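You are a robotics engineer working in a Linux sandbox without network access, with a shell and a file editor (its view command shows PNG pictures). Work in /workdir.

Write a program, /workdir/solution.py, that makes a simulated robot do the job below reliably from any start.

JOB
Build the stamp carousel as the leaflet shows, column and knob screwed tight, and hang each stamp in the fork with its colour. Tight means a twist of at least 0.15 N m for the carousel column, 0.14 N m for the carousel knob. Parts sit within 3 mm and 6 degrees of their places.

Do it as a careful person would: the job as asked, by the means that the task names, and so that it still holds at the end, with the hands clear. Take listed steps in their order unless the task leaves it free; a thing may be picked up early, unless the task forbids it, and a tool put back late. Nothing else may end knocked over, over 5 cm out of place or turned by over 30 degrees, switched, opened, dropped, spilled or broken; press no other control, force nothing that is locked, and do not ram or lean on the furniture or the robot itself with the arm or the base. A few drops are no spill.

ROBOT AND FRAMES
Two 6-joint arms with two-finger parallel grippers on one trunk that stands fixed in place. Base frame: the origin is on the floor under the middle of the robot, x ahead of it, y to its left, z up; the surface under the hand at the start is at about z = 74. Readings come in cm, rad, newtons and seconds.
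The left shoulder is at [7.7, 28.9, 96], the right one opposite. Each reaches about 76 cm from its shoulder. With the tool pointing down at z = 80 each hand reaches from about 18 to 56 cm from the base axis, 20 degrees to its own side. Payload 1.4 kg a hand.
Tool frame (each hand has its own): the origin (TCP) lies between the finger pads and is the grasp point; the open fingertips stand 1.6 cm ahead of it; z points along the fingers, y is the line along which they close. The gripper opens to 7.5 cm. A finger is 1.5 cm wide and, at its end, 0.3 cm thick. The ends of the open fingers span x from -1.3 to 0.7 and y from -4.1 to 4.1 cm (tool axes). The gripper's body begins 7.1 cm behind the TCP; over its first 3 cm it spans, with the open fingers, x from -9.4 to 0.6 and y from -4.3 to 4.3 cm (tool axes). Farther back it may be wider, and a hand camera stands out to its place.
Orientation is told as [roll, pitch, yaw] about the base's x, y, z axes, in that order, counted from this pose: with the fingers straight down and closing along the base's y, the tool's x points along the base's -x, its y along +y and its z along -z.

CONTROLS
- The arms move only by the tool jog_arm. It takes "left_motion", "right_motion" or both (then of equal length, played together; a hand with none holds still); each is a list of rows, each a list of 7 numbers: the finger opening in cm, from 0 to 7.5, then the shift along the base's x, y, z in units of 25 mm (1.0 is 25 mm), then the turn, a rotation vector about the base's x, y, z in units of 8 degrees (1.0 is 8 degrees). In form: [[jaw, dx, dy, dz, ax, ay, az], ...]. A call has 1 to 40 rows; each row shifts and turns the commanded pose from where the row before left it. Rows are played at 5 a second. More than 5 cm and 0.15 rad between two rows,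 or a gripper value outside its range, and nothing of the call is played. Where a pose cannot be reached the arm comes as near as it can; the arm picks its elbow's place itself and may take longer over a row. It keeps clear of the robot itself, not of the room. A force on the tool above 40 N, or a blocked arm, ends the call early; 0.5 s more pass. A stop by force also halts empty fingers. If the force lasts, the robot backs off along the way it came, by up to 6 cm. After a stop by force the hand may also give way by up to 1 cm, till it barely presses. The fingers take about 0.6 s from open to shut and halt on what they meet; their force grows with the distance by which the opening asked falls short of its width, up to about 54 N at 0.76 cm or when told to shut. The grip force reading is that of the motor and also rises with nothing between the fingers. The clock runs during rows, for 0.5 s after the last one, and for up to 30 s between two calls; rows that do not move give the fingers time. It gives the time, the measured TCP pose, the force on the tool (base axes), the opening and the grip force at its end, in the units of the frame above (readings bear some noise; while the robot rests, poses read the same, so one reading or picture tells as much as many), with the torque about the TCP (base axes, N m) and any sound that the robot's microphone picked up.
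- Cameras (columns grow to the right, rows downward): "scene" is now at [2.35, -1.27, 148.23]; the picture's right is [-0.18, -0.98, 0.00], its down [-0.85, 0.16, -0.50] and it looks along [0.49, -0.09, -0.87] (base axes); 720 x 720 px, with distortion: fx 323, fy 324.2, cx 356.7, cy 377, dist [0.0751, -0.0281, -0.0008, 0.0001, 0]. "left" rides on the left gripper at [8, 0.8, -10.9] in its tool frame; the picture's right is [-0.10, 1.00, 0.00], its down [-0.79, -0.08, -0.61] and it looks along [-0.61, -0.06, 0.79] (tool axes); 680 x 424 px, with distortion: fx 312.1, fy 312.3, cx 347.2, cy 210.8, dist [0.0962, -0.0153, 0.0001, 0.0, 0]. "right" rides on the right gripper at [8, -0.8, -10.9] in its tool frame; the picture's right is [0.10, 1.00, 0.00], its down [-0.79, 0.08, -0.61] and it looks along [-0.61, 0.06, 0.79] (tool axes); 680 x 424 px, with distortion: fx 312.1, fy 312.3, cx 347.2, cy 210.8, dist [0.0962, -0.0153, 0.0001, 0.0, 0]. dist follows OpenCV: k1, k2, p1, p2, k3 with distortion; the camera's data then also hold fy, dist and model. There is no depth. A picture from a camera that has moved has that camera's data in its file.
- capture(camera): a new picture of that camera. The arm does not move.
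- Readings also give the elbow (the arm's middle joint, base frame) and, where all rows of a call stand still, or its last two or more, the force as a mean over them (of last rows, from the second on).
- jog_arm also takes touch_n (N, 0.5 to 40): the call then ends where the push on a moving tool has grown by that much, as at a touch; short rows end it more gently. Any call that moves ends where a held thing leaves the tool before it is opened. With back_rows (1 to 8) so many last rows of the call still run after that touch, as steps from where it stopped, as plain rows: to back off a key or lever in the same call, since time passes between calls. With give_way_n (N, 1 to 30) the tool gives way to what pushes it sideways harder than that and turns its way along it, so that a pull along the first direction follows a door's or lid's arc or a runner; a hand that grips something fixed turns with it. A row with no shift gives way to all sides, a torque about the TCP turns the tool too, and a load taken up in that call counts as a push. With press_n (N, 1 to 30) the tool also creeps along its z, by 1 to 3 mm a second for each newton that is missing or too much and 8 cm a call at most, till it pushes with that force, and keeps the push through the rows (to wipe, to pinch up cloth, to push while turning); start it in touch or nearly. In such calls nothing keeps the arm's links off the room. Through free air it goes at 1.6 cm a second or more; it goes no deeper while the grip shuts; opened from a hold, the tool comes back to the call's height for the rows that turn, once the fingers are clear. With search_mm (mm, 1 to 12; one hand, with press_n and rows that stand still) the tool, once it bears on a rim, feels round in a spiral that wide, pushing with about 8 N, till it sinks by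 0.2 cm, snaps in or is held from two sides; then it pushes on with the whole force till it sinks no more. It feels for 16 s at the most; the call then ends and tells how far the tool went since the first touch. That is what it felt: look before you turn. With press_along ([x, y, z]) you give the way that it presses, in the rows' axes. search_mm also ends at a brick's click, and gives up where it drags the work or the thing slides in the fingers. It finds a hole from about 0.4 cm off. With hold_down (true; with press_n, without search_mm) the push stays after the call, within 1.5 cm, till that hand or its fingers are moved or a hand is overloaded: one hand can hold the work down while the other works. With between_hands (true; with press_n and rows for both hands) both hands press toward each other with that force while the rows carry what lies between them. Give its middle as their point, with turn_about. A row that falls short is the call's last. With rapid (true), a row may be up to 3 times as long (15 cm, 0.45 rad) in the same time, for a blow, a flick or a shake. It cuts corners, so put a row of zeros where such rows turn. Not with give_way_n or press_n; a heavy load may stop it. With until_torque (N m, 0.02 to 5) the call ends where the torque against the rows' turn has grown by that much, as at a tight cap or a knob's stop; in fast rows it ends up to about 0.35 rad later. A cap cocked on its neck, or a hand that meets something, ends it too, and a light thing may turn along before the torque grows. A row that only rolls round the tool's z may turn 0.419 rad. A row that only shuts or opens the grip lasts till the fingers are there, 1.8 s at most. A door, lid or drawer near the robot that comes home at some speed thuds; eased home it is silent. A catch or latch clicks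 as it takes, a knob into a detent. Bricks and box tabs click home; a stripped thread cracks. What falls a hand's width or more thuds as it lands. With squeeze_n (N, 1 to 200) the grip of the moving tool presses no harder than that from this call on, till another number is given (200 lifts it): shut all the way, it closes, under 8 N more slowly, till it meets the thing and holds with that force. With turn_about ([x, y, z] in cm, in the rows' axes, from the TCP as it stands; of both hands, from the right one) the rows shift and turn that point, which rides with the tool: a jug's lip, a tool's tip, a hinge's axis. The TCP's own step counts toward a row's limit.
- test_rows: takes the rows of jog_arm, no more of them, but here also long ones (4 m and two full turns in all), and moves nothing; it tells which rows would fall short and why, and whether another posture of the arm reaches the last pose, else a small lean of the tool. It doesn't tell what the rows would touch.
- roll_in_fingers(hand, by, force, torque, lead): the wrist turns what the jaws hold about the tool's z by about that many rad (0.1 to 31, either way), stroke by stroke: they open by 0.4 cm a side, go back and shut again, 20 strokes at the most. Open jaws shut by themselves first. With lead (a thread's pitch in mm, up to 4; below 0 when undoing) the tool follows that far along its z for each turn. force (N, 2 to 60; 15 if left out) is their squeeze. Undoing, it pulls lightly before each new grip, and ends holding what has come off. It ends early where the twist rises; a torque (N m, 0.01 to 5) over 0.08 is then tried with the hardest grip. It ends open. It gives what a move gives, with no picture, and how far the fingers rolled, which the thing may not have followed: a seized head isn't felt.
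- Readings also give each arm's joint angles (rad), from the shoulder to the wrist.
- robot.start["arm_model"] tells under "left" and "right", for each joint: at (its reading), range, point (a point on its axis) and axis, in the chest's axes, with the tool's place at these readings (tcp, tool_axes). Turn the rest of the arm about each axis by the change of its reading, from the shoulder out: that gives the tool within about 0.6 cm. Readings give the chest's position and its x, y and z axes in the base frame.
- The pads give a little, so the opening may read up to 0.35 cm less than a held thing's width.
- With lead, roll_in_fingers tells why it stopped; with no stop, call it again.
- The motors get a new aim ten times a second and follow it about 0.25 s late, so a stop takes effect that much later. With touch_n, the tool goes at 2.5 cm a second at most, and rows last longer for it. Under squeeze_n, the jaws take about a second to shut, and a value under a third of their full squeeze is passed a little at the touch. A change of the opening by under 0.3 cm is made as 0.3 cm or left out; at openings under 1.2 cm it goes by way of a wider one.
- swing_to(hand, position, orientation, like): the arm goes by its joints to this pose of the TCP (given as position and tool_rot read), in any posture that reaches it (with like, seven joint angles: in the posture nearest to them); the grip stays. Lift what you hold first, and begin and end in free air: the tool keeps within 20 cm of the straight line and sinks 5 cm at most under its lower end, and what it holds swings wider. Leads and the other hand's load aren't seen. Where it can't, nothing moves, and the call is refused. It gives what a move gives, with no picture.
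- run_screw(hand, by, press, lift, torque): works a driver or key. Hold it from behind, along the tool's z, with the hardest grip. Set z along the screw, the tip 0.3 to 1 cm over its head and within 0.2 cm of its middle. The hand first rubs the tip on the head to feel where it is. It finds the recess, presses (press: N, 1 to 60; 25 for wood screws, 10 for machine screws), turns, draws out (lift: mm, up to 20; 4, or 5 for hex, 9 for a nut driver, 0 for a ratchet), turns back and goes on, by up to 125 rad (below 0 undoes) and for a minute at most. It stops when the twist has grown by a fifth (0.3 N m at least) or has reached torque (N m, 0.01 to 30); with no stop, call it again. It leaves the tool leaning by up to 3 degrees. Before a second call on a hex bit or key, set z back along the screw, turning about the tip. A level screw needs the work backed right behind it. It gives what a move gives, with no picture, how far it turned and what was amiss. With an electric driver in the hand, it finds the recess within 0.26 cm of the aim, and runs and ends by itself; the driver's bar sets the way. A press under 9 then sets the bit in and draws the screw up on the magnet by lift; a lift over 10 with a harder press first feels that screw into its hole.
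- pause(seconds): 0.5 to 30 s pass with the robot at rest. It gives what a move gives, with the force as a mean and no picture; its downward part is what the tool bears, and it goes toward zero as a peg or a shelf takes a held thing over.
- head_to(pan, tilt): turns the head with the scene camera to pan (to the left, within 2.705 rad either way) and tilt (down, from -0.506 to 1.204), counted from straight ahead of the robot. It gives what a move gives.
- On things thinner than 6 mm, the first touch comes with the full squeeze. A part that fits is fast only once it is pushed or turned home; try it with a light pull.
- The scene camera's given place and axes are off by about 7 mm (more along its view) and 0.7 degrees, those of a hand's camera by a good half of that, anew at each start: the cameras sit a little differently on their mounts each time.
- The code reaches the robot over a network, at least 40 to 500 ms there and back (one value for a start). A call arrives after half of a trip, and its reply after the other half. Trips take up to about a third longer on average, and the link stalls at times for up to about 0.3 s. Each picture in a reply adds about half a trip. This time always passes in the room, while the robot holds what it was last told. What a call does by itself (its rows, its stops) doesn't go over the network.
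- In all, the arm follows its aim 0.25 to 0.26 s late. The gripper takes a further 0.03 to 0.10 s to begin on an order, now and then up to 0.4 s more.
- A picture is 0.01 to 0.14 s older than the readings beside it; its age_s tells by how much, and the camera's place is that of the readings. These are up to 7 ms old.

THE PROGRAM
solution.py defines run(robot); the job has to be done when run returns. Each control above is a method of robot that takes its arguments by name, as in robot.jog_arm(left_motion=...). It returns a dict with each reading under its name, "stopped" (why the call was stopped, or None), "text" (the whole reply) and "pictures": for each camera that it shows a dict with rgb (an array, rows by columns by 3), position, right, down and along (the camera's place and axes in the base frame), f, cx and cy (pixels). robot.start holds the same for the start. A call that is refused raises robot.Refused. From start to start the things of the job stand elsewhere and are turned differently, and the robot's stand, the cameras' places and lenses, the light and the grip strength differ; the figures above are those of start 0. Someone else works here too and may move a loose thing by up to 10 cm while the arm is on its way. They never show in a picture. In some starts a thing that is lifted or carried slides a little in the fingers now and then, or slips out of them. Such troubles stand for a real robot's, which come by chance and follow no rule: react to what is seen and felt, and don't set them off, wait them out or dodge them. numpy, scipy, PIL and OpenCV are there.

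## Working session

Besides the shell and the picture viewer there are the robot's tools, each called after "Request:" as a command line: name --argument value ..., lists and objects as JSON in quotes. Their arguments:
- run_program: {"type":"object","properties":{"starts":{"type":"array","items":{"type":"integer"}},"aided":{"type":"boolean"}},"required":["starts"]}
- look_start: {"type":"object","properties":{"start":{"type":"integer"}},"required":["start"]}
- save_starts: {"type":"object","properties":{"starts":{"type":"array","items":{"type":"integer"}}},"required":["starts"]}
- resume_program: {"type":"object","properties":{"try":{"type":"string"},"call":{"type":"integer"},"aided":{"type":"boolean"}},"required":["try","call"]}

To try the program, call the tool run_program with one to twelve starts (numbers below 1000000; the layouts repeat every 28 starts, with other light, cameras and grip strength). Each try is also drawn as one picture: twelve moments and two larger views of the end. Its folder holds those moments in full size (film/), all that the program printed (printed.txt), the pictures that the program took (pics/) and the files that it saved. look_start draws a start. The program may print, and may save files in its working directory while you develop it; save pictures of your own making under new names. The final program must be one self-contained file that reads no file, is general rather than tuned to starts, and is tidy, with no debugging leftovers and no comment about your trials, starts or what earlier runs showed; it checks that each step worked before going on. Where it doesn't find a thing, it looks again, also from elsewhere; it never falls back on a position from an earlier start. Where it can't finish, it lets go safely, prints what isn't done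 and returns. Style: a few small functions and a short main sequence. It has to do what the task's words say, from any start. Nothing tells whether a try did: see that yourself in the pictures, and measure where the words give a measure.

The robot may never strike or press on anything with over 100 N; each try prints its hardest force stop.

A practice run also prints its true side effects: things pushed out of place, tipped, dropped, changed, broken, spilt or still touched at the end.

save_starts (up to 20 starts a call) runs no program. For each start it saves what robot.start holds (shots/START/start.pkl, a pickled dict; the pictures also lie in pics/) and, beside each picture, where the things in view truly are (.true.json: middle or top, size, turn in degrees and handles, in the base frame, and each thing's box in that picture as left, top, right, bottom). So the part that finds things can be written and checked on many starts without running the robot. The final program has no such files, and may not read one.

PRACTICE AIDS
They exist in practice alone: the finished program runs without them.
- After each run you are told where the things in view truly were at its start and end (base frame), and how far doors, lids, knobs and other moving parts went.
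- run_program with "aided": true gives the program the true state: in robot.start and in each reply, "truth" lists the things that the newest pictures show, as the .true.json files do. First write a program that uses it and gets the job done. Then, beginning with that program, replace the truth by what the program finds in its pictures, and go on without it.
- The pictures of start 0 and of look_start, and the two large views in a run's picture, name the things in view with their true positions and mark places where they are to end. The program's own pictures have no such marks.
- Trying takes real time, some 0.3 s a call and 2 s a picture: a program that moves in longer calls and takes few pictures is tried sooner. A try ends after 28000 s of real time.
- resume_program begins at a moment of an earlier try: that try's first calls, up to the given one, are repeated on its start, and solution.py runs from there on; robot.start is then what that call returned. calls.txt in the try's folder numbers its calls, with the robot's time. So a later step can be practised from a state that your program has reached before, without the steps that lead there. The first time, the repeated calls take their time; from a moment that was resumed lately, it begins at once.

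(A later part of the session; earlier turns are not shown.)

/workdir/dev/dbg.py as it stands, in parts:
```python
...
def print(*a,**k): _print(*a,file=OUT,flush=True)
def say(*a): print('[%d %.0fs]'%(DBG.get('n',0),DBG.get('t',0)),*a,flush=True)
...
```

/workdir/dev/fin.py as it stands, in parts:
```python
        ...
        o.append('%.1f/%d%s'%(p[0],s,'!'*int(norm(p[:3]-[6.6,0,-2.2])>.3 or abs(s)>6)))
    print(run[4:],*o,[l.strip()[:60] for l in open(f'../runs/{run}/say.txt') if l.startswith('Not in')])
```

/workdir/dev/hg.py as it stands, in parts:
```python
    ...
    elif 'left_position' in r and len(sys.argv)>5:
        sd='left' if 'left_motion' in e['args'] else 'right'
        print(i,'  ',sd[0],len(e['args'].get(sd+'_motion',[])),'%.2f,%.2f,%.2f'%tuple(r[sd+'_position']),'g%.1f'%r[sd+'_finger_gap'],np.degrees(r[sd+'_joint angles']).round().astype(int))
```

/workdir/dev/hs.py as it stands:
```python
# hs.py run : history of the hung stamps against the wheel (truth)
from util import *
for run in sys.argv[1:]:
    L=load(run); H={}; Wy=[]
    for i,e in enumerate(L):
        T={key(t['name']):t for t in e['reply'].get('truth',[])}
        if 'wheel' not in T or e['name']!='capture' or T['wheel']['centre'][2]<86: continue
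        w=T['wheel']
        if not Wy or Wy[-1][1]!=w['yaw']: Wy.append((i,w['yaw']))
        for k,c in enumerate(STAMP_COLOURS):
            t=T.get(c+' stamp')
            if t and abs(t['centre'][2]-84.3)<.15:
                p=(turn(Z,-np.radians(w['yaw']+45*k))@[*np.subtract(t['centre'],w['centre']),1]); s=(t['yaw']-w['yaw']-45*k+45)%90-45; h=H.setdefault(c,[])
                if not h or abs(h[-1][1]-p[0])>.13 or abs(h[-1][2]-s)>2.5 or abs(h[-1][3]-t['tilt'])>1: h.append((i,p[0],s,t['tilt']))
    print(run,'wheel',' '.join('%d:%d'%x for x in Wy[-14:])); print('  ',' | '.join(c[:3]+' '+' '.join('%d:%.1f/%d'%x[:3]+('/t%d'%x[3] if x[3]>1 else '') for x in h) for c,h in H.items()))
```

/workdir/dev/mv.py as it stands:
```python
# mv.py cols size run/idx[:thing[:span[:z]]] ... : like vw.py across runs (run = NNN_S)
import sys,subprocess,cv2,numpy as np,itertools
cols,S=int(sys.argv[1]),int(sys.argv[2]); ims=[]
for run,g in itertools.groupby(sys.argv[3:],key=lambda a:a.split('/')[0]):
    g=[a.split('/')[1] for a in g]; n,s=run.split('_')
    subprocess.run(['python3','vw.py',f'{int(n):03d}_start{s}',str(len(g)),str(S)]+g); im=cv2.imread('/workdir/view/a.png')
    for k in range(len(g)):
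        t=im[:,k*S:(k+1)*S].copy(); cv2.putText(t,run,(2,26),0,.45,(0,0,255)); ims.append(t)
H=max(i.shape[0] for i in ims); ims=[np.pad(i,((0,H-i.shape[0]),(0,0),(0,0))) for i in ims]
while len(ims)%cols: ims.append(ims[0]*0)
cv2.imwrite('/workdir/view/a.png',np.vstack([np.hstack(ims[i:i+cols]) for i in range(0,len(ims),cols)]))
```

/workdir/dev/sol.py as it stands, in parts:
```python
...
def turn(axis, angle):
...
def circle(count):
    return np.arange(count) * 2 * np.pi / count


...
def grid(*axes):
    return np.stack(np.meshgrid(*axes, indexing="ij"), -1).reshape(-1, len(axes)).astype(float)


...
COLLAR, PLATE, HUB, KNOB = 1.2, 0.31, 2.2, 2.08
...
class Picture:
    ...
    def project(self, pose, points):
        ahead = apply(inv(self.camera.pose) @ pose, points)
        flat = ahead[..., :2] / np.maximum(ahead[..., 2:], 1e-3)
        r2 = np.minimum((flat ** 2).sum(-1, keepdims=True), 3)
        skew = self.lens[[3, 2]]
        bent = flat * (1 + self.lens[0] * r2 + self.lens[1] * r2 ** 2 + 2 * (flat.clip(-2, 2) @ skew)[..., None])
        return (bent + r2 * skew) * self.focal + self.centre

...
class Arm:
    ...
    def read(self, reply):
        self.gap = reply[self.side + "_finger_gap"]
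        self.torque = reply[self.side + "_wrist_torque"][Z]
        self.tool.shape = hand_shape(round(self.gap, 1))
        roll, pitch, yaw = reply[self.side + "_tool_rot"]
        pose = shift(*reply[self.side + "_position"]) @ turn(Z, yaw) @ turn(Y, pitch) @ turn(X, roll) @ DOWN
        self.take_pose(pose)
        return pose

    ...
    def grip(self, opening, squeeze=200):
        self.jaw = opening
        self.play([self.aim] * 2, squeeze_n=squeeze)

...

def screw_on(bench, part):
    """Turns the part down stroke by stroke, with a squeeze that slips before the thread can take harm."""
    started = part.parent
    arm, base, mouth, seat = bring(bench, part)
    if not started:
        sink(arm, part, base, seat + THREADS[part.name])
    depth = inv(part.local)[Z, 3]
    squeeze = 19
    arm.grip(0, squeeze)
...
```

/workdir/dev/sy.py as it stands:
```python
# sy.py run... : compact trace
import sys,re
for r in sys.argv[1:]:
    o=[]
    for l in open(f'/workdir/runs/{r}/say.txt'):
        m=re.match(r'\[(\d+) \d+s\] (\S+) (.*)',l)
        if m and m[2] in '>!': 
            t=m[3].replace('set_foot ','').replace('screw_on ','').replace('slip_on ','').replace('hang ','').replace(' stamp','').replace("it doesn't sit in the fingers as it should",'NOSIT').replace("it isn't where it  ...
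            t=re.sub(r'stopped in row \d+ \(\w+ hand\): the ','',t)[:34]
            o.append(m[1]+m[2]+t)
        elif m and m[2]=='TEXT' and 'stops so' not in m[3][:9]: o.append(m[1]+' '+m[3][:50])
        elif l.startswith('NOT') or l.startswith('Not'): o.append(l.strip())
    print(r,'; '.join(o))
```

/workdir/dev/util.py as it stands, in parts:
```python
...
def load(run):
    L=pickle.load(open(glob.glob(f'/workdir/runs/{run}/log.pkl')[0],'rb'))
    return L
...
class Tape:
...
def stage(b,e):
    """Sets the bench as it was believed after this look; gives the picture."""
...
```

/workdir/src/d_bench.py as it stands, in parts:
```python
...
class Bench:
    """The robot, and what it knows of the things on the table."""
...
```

```bash
cd /workdir/dev; python sy.py 024_start9 | tail -c 700; python lg.py 024_start9 388 445 knob | grep LOOK | cut -c1-150 | head -30
```

```text
 right knob; 452>refind knob [('knob', 0.54, 0.6)]; 458>refind knob []; 497!knob it doesn't go on; 497>put_away right knob; 500>set_down right knob; 509>knob; 514!knob the fingers missed it; 519>knob; 529>refind knob []; 535>refind knob [('knob', 0.68, 0.6)]; 543>refind knob []; 558>refind knob []; 576!knob it doesn't go on; 576>put_away left knob; 578>refind knob []; 580!put_away left knob it sits badly i; 580>put_away left knob; 582>refind knob []; 583!put_away left knob it sits badly i; 583>put_away left knob; 585>refind knob []; 586!put_away left knob it sits badly i; Not in place: knob, red stamp, teal stamp, orange stamp, blue stamp, yellow stamp, purple stamp, green stamp, pink stamp
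391 LOOK r knob:.82/1.0 |kno [33.0,-5.3,90.0] t0 e[-.26,.24,-.15] t0
392 LOOK l knob:.40/.6 |kno [33.0,-5.3,90.0] t0 e[-.27,.24,-.15] t0
404 LOOK s knob:.65/1.0 SEAR:knob=1 |kno [33.0,-5.3,90.0] t0 e[39.18,-24.43,-15.0] t0
406 LOOK r knob:.08/1.0 SEAR:knob=0 |kno [33.0,-5.3,90.0] t0 e[39.18,-24.42,-15.0] t0
408 LOOK s knob:.62/.9 SEAR:knob=1 |kno [33.0,-5.3,90.0] t0 e[29.56,-17.2,-14.51] t35
410 LOOK r knob:.38/.9 SEAR:knob=0 |kno [33.0,-5.3,90.0] t0 e[29.56,-17.2,-14.51] t35
412 LOOK r knob:.28/.7 SEAR:knob=0 |kno [33.0,-5.3,90.0] t0 e[29.56,-17.2,-14.51] t35
415 LOOK r knob:.42/.7 |kno [33.0,-5.3,90.0] t0 e[29.56,-17.35,-11.43] t35
416 LOOK r  |kno [33.0,-5.3,90.0] t0 e[29.56,-17.35,-11.43] t35
418 LOOK r knob:.43/.7 |kno [33.0,-5.3,90.0] t0 e[2.17,-33.62,-12.49] t0
419 LOOK r  |kno [33.0,-5.3,90.0] t0 e[2.17,-33.61,-12.49] t0
424 LOOK r knob:.40/1.0 SEAR:knob=0 |kno [33.0,-5.3,90.0] t0 e[2.0,-33.7,-15.0] t0
426 LOOK r knob:.37/1.0 SEAR:knob=0 |kno [33.0,-5.3,90.0] t0 e[2.0,-33.7,-15.0] t0
428 LOOK s knob:.62/.6 SEAR:knob=1 |kno [33.0,-5.3,90.0] t0 e[24.75,-35.59,-15.0] t0
430 LOOK r knob:.39/.8 SEAR:knob=0 |kno [33.0,-5.3,90.0] t0 e[24.75,-35.59,-15.0] t0
432 LOOK r knob:.34/.9 SEAR:knob=0 |kno [33.0,-5.3,90.0] t0 e[24.75,-35.59,-15.0] t0
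435 LOOK r knob:.33/.3 |kno [33.0,-5.3,90.0] t0 e[24.7,-35.79,-12.0] t0
436 LOOK r knob:.59/.3 |kno [33.0,-5.3,90.0] t0 e[25.72,-35.83,-11.88] t9
438 LOOK r knob:.47/.5 |kno [33.0,-5.3,90.0] t0 e[12.8,-1.01,-12.32] t0
443 LOOK r knob:.42/1.0 SEAR:knob=0 |kno [33.0,-5.3,90.0] t0 e[13.0,-9.7,-14.4] t0
```

```bash
cd /workdir/dev; python lg.py 024_start9 378 399 | grep -v LOOK | cut -c1-170; python sy.py 024_start8 | tail -c 1000; python hs.py 024_start8 | cut -c1-900
```

```text
378 722s r 15 33.1,-5.3,90.8 g2.9 F0,-1,4 T0.25   
379 722s r 1 33.0,-5.2,90.9 g2.9 F-1,0,0 T0.11   
380 724s r 2 33.0,-5.2,90.9 g5.3 F0,-1,-1 T0.05   
381 731s r 36 33.2,-5.4,90.9 g5.3 F0,0,0 T-0.02   
384 733s r 1 33.3,-5.4,91.0 g5.3 F2,3,1 T0.01   
385 733s r 1 32.9,-5.8,90.9 g5.3 F1,2,0 T-0.05   
386 736s r 2 32.9,-5.7,90.9 g2.9 F1,1,0 T-0.05   
387 739s r 16 32.9,-5.6,90.7 g2.9 F0,1,4 T0.28   
388 740s r 1 32.9,-5.6,90.8 g2.9 F-2,-1,0 T0.11   
389 741s r 2 32.9,-5.6,90.8 g5.3 F-2,-2,-1 T0.05   
390 745s r 14 33.1,-5.4,90.8 g5.3 F-1,0,0 T0.02   
393 746s r 1 33.2,-5.4,90.8 g5.3 F1,3,-1 T-0.04   
394 747s r 1 32.9,-5.7,90.9 g5.3 F1,3,0 T0.03   
395 749s r 2 32.9,-5.8,90.8 g2.9 F2,4,0 T0.00   
396 752s r 16 33.1,-4.5,90.7 g2.7 F-1,2,6 T0.12   
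397 754s r 15 34.1,-4.0,89.7 g0.0 F-2,0,0 T0.05  stopped in row 5 (right hand): the held thing left the tool; the commanded pose is now the measured one 
398 755s r 1 34.1,-3.8,89.7 g0.0 F0,0,-1 T0.01   
24_start8 13>foot; 22>set_down left foot; 23!set_down left foot held thing left; 23!foot held thing left the tool; the; 29>foot; 36>set_down left foot; 45>column; 162>c1; 196>wheel; 227>c2; 276>knob; 284>set_down right knob; 466>red; 493>teal; 519>orange; 548>blue; 562>set_down right blue; 598>yellow; 605>set_down left yellow; 636>purple; 662>green; 677>refind green []; 689!green it isn't in its place; 690>green; 719>pink; 749!pink it isn't in its place; 751>refind wheel []; 751>pink; 753>refind wheel []; 759>refind wheel [('wheel', 0.85, 0.7); 764>hunt teal; 801>hunt teal; 838>blue; 847!blue GONE; 849>hunt blue; 852>blue; 861!blue GONE; 863>hunt green; 867>green; 876!green GONE; 878>hunt green; 925>hunt teal; 962>hunt teal; 999>blue; 1008!blue GONE; 1010>blue; 1019!blue GONE; 1021>green; 1027!green no hand can get at it; 1029>green; 1035!green no hand can get at it; 1037>pink; 1037!pink no hand can get at it; Not in place: teal stamp, blue stamp, yellow stamp, green stamp, pink stamp
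024_start8 wheel 481:-144 509:-145 516:-146 545:-138 585:-137 595:-134 633:-136 651:-137 676:-136 687:-133 702:-134 716:-131 737:-129 747:-132
   red 490:6.6/2 545:6.7/5 | tea 516:6.7/1 687:6.4/-5 716:6.4/-8 | ora 545:6.6/3 | blu 595:6.6/0 694:6.6/-2/t3 702:6.6/-2 | yel 633:6.6/1 694:6.7/1/t3 702:6.7/-1 | pur 658:6.8/0 | gre 687:6.8/2 716:6.5/2
```

```bash
cd /workdir/dev; cat > tq2.py <<'E'
# tq2.py run... : twist readings at the ends of the screwing strokes (squeeze:reading in cNm)
from util import *
import re
for run in sys.argv[1:]:
    L=load(run); S=[(int(a),b,c) for a,b,c in re.findall(r'\[(\d+) \d+s\] > (screw_on|slip_on|hang) (\w+)',open(f'../runs/{run}/say.txt').read())]+[(len(L),'','')]; o=[]
    for (a,b,c),(z,_,_) in zip(S,S[1:]):
        if b!='screw_on': continue
        sq=200; R=[]
        for e in L[a:z]:
            if e['name']!='jog_arm': continue
            sd='left' if 'left_motion' in e['args'] else 'right'; rows=np.array(e['args'][sd+'_motion']); sq=e['args'].get('squeeze_n',sq)
            if rows[0,0]==0 and sq<200 and rows[:,6].sum()<-1.5: R.append((sq,round(100*e['reply'][sd+'_wrist_torque'][2])))
        if R:
            k=next((i for i,r in enumerate(R) if r[1]>14),len(R)); o.append('%s max%d '%(c[0],max([r[1] for r in R[:k]]+[0]))+' '.join('%d:%d'%r for r in R[k:]))
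    print(run[2:].replace('_start','.'),' | '.join(o))
E
python tq2.py 023_start{0,1,2,4,11,12,13,14,16,26,27} 024_start{3,5,6,7,8,9,15,17,18,19,20,21}
```

```text
3.0 c max6 19:20 23:26 27:35 | k max9 19:23 23:31
3.1 c max8 19:17 23:32 | k max9 19:29
3.2 c max13 19:21 23:25 27:35 | k max11 19:27 23:26 27:24 31:25 35:38
3.4 c max8 19:17 23:20 27:29 | k max9 19:24 23:19 27:22 31:27 35:29
3.11 c max12 19:24 23:22 27:27 31:32 | k max7 19:30
3.12 c max8 19:28 23:35 | k max9 19:26 23:26 27:26 31:32
3.13 c max14 19:20 23:16 27:24 31:22 35:26 39:38 | k max8 19:16 23:25 27:25 31:21 35:31
3.14 c max6 19:19 23:8 23:22 27:10 27:30 | k max9 19:31
3.16 c max7 19:21 23:20 27:19 31:16 35:21 39:24 43:28 47:48 | k max10 19:21 23:21 27:22 31:40
3.26 c max7 19:15 23:35 | k max13 19:27 23:29
3.27 c max6 19:25 23:14 23:33 | k max8 19:29
4.3 c max10 19:23 23:33 | k max7 19:16 23:30
4.5 c max12 19:28 23:28 27:35 | k max13 19:17 23:31
4.6 c max8 19:22 23:15 27:19 31:18 35:19 39:15 43:39 | k max9 19:16 23:41
4.7 c max12 19:31 | k max10 19:26 23:14 23:35
4.8 c max12 19:19 23:19 27:32 | k max9 19:19 23:20 27:35
4.9 c max8 19:17 23:7 23:27 27:10 27:27 31:11 31:32 | k max10 19:25 23:28 27:12 27:5
4.15 c max13 19:29 | k max7 19:16 23:21 27:28 31:33
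4.17 c max8 19:27 23:4 23:19 27:2 27:29 | k max7 19:24 23:23 27:22 31:28 35:28 39:37
4.18 c max6 19:19 23:15 27:20 31:17 35:19 39:27 43:20 47:21 51:42 | k max9 19:28 23:26 27:34
4.19 c max8 19:18 23:22 27:27 31:23 35:26 39:24 43:37 | k max13 19:22 23:16 27:23 31:22 35:19 39:23 43:34
4.20 c max14 19:18 23:18 27:12 27:24 31:13 31:26 35:25 39:14 39:22 43:14 43:28 47:31 | k max9 19:20 23:22 27:15 31:22 35:24 39:19 43:22 47:33
4.21 c max9 19:19 23:23 27:35 | k max9 19:19 23:25 27:45
```

```bash
cd /workdir/dev; python hg.py 024_start8 pink 728 750 m | cut -c1-150; python lg.py 024_start8 749 766 wheel | grep LOOK | cut -c1-130; python mv.py 2 620 24_8/737 24_8/747
```

```text
728    r 1 52.03,-24.94,80.16 g4.6 [  6  48   0  76  47  78 -51]
729    r 2 52.28,-24.89,80.33 g2.2 [  6  48   0  76  46  78 -51]
730    r 6 52.40,-24.89,83.25 g2.2 [  6  47   0  72  53  78 -51]
731 r true -19.29 22.30 -5.60 s-35 t1 w-131/t0 | est -19.26 22.30 -5.77 t1 neck -19.26 pin:0.92/0.8 z[-0.1 -0.2 -1. ] y[ 0.8 -0.6  0. ]
732    r 22 20.40,-3.20,87.84 g2.2 [ 60   7   0 120  43  99  57]
733 r true 10.41 -0.23 -1.30 s0 t1 w-131/t0 | est 10.29 -0.30 -1.43 t0 neck 10.28 whe:0.85/0.2 pin:0.89/0.7 z[-0.2 -0.  -1. ] y[-0. -1.  0.]
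734    r 5 21.61,-3.21,87.79 g2.2 [ 57   9   0 118  43  98  54]
735    r 1 21.56,-3.21,87.89 g2.2 [ 58   8   0 118  43  98  54]
736    r 10 22.86,-3.70,87.60 g2.2 [ 54  12   0 115  45  96  50]
737 r true 8.55 0.01 -1.50 s-1 t5 w-129/t0 | est 8.41 0.04 -1.57 t4 neck 8.33 whe:0.83/0.2 pin:0.69/0.8 z[-0.2 -0.  -1. ] y[-0. -1.  0.]
738    r 1 22.95,-3.92,87.33 g2.2 [ 54  12   0 116  44  95  49]
739    r 1 23.11,-3.99,87.26 g2.2 [ 54  12   0 116  44  95  48]
740    r 1 23.24,-4.02,87.29 g2.2 [ 53  12   0 116  44  96  48]
741    r 1 23.38,-3.95,87.30 g2.2 [ 53  12   0 116  44  96  48]
742    r 1 25.83,-3.01,87.45 g2.2 [ 53  12   0 116  39  99  49]
743    r 11 24.47,-3.55,86.47 g2.2 [ 53  13   0 117  40  97  49]
744    r 1 24.46,-3.52,86.47 g2.2 [ 53  13   0 117  40  97  49]
745    r 2 24.48,-3.52,86.47 g4.7 [ 53  13   0 117  40  97  49]
746    r 8 23.83,-3.69,90.75 g4.7 [ 53   8   0 112  49  97  50]
747 r true 16.17 0.95 -11.20 s2 t94 w-132/t0 | est 6.55 -0.00 -2.24 t0 neck 6.55 whe:0.15/0.4 pin:0.25/0.7 z[-0.2 -0.  -1. ] y[-0.1 -1.   0. ]
748    r 13 26.24,-34.67,96.78 g4.7 [ -8  -6   0 113  72  91 -23]
749 s true 16.17 0.95 -11.20 s2 t94 w-132/t0 | est 6.55 -0.00 -2.24 t0 neck 6.55 whe:0.20/0.7 pin:0.16/0.6
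749 LOOK s whee:.20/.7 |whe [35.2,-3.1,86.5] t0 e[-2.69,-1.5,.05] t0 y-132/2
750 LOOK s whee:.23/.7 |whe [35.2,-3.1,86.5] t0 e[-2.45,-1.9,.05] t1 y-132/25
751 LOOK s  |whe [35.2,-3.1,86.5] t0 e[-2.45,-1.9,.05] t1 y-132/25
752 LOOK s whee:.24/.7 |whe [35.2,-3.1,86.5] t0 e[-2.45,-1.9,.05] t0 y-132/27
753 LOOK s  |whe [35.2,-3.1,86.5] t0 e[-2.45,-1.9,.05] t0 y-132/27
756 LOOK l whee:.31/.6 |whe [35.2,-3.1,86.5] t0 e[.85,-1.34,.07] t4 y-132/-43
758 LOOK s whee:.04/.7 |whe [35.2,-3.1,86.5] t0 e[.89,-1.33,.07] t4 y-132/-43
759 LOOK s whee:.85/.7 |whe [35.2,-3.1,86.5] t0 e[.71,-.95,-.06] t0 y-132/0
762 LOOK r whee:.49/.5 |whe [35.2,-3.1,86.5] t0 e[.63,-.92,.05] t0 y-132/0
764 LOOK s whee:.77/.8 |whe [35.2,-3.1,86.5] t0 e[.64,-.93,.05] t0 y-132/0
765 LOOK s whee:.77/.8 |whe [35.2,-3.1,86.5] t0 e[.65,-.93,.05] t0 y-132/0
```

View /workdir/view/a.png

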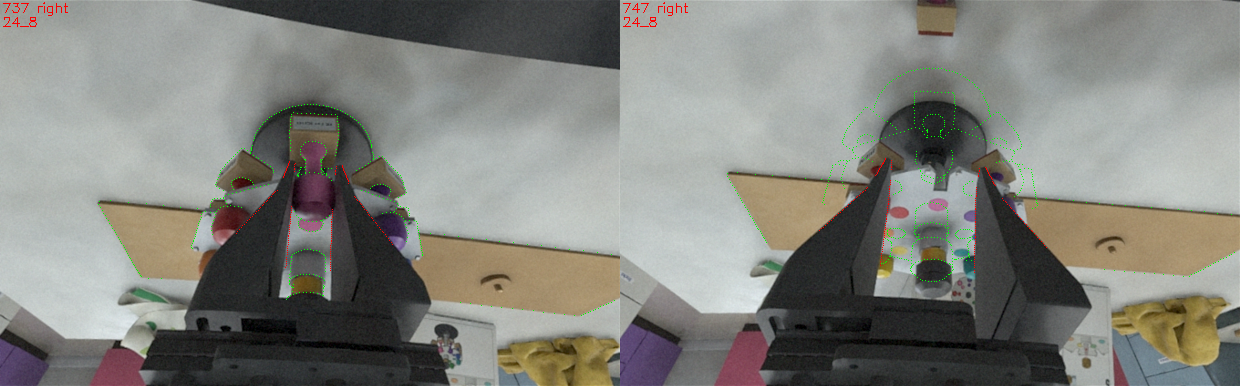

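```bash
cd /workdir/dev; cat > t3.py <<'E'
from util import *
ims=[]; x,y,h,a,c=map(float,sys.argv[1:])
for run,i,k,sd in (('023_start2',693,0,1),('023_start12',625,0,1),('023_start2',703,0,1),('024_start8',733,7,1),('023_start4',623,1,1),('023_start2',729,1,1)):
    L=load(run); b=Bench(Tape(L)); pic=stage(b,L[i]); W=b.things['wheel'].pose
    ce=pic.project(W@turn(Z,k*np.pi/4),[[7.9,.5,.5]])[0]; z=5; im=cv2.warpAffine((pic.rgb[:,:,::-1]**.8*255).astype(np.uint8),np.float32([[z,0,220-z*ce[0]],[0,z,180-z*ce[1]]]),(440,360),flags=cv2.INTER_CUBIC)
    for f in turn(Z,circle(8)):
        for s in(1,-1):
            for p,hh in zip(pic.project(W@f,grid((x-a,x+a),(s*(y-c),s*(y+c)),(PLATE,PLATE+h))),[0,1]*4): cv2.circle(im,tuple(((p-ce)*z+[220,180]).round().astype(int)),1,(0,0,255) if hh else (255,0,0),-1)
    ims.append(im)
cv2.imwrite('../view/a.png',np.vstack([np.hstack(ims[:3]),np.hstack(ims[3:])]))
E
python t3.py 7.9 1.3 .4 .15 .15
```

```text
(no output)
```

View /workdir/view/a.png

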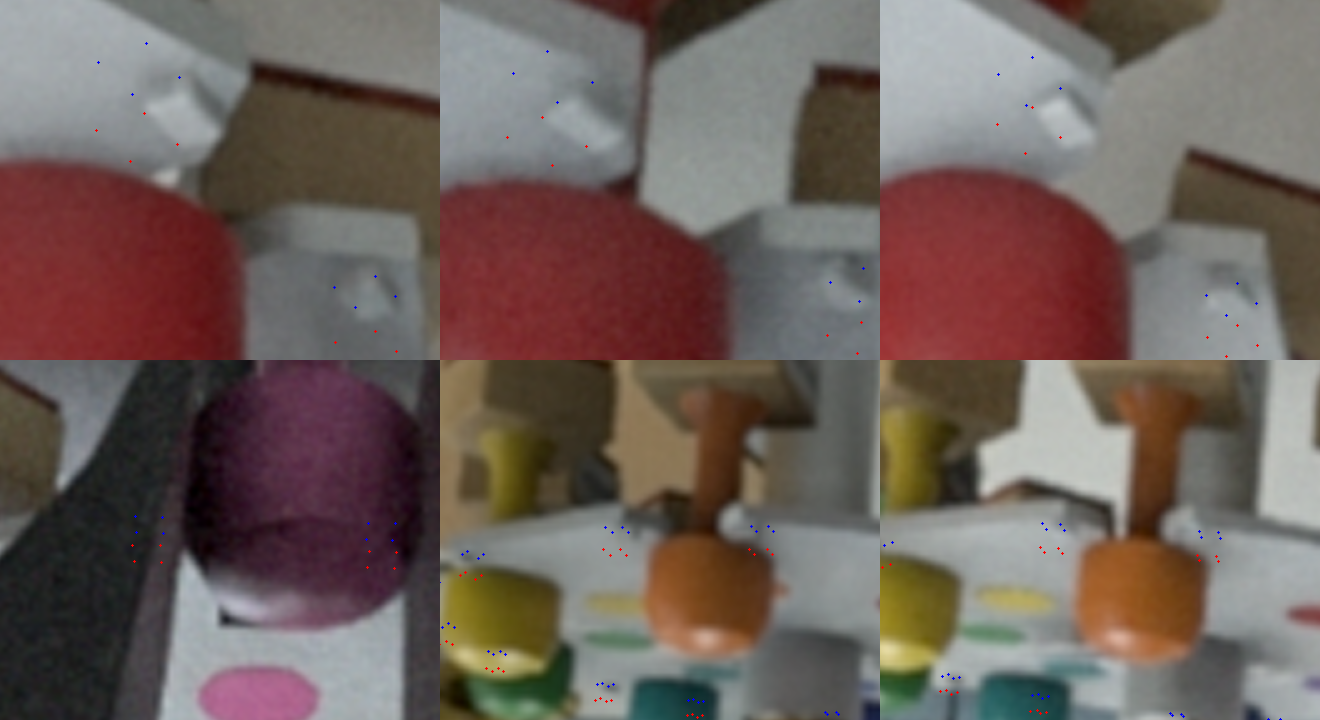

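```bash
cd /workdir; ls; ls dev src; wc -l src/*
```

```text
dev
pics
runs
shots
solution.py
src
src_019
src_023
start0
view
dev:
D.pkl
D1.pkl
D2.2.pkl
base.py
build.sh
cal1.py
cal2.py
cal3.py
cal4.pkl
cal4.py
cal5.py
cal6.py
cal7.py
cal7_1.pkl
cal7_2.2.pkl
cal8.py
cams4.pkl
col.pkl
col.py
dbg.py
det.py
det2.py
det3.py
det4.py
det5.py
det6.py
det7.py
dims.py
ed.py
ev.py
f2.py
f3.py
f4.py
fake.py
fin.py
fing.py
fing2.py
fing3.py
fr.py
hg.py
hs.py
hv.py
kin0.py
kp.py
kp2.py
lab.npy
lab.py
leaf.py
lf.py
lg.py
mont.py
mount.pkl
mounts.pkl
mv.py
oor.py
osc.py
osc2.py
ov0.py
pl.py
pl2.py
plot.py
rp.py
sol.py
st.py
state.py
sv.py
sy.py
t1.py
t2.py
t3.py
t4.py
tab.py
tq.py
tq2.py
util.py
vis.py
vw.py
x1.py
x2.py
x3.py
x4.py
x5.py
z1.py
zoom.py

src:
a_geo.py
b_see.py
c_arm.py
d_bench.py
e_job.py
  268 src/a_geo.py
  304 src/b_see.py
  291 src/c_arm.py
  186 src/d_bench.py
  559 src/e_job.py
 1608 total
```

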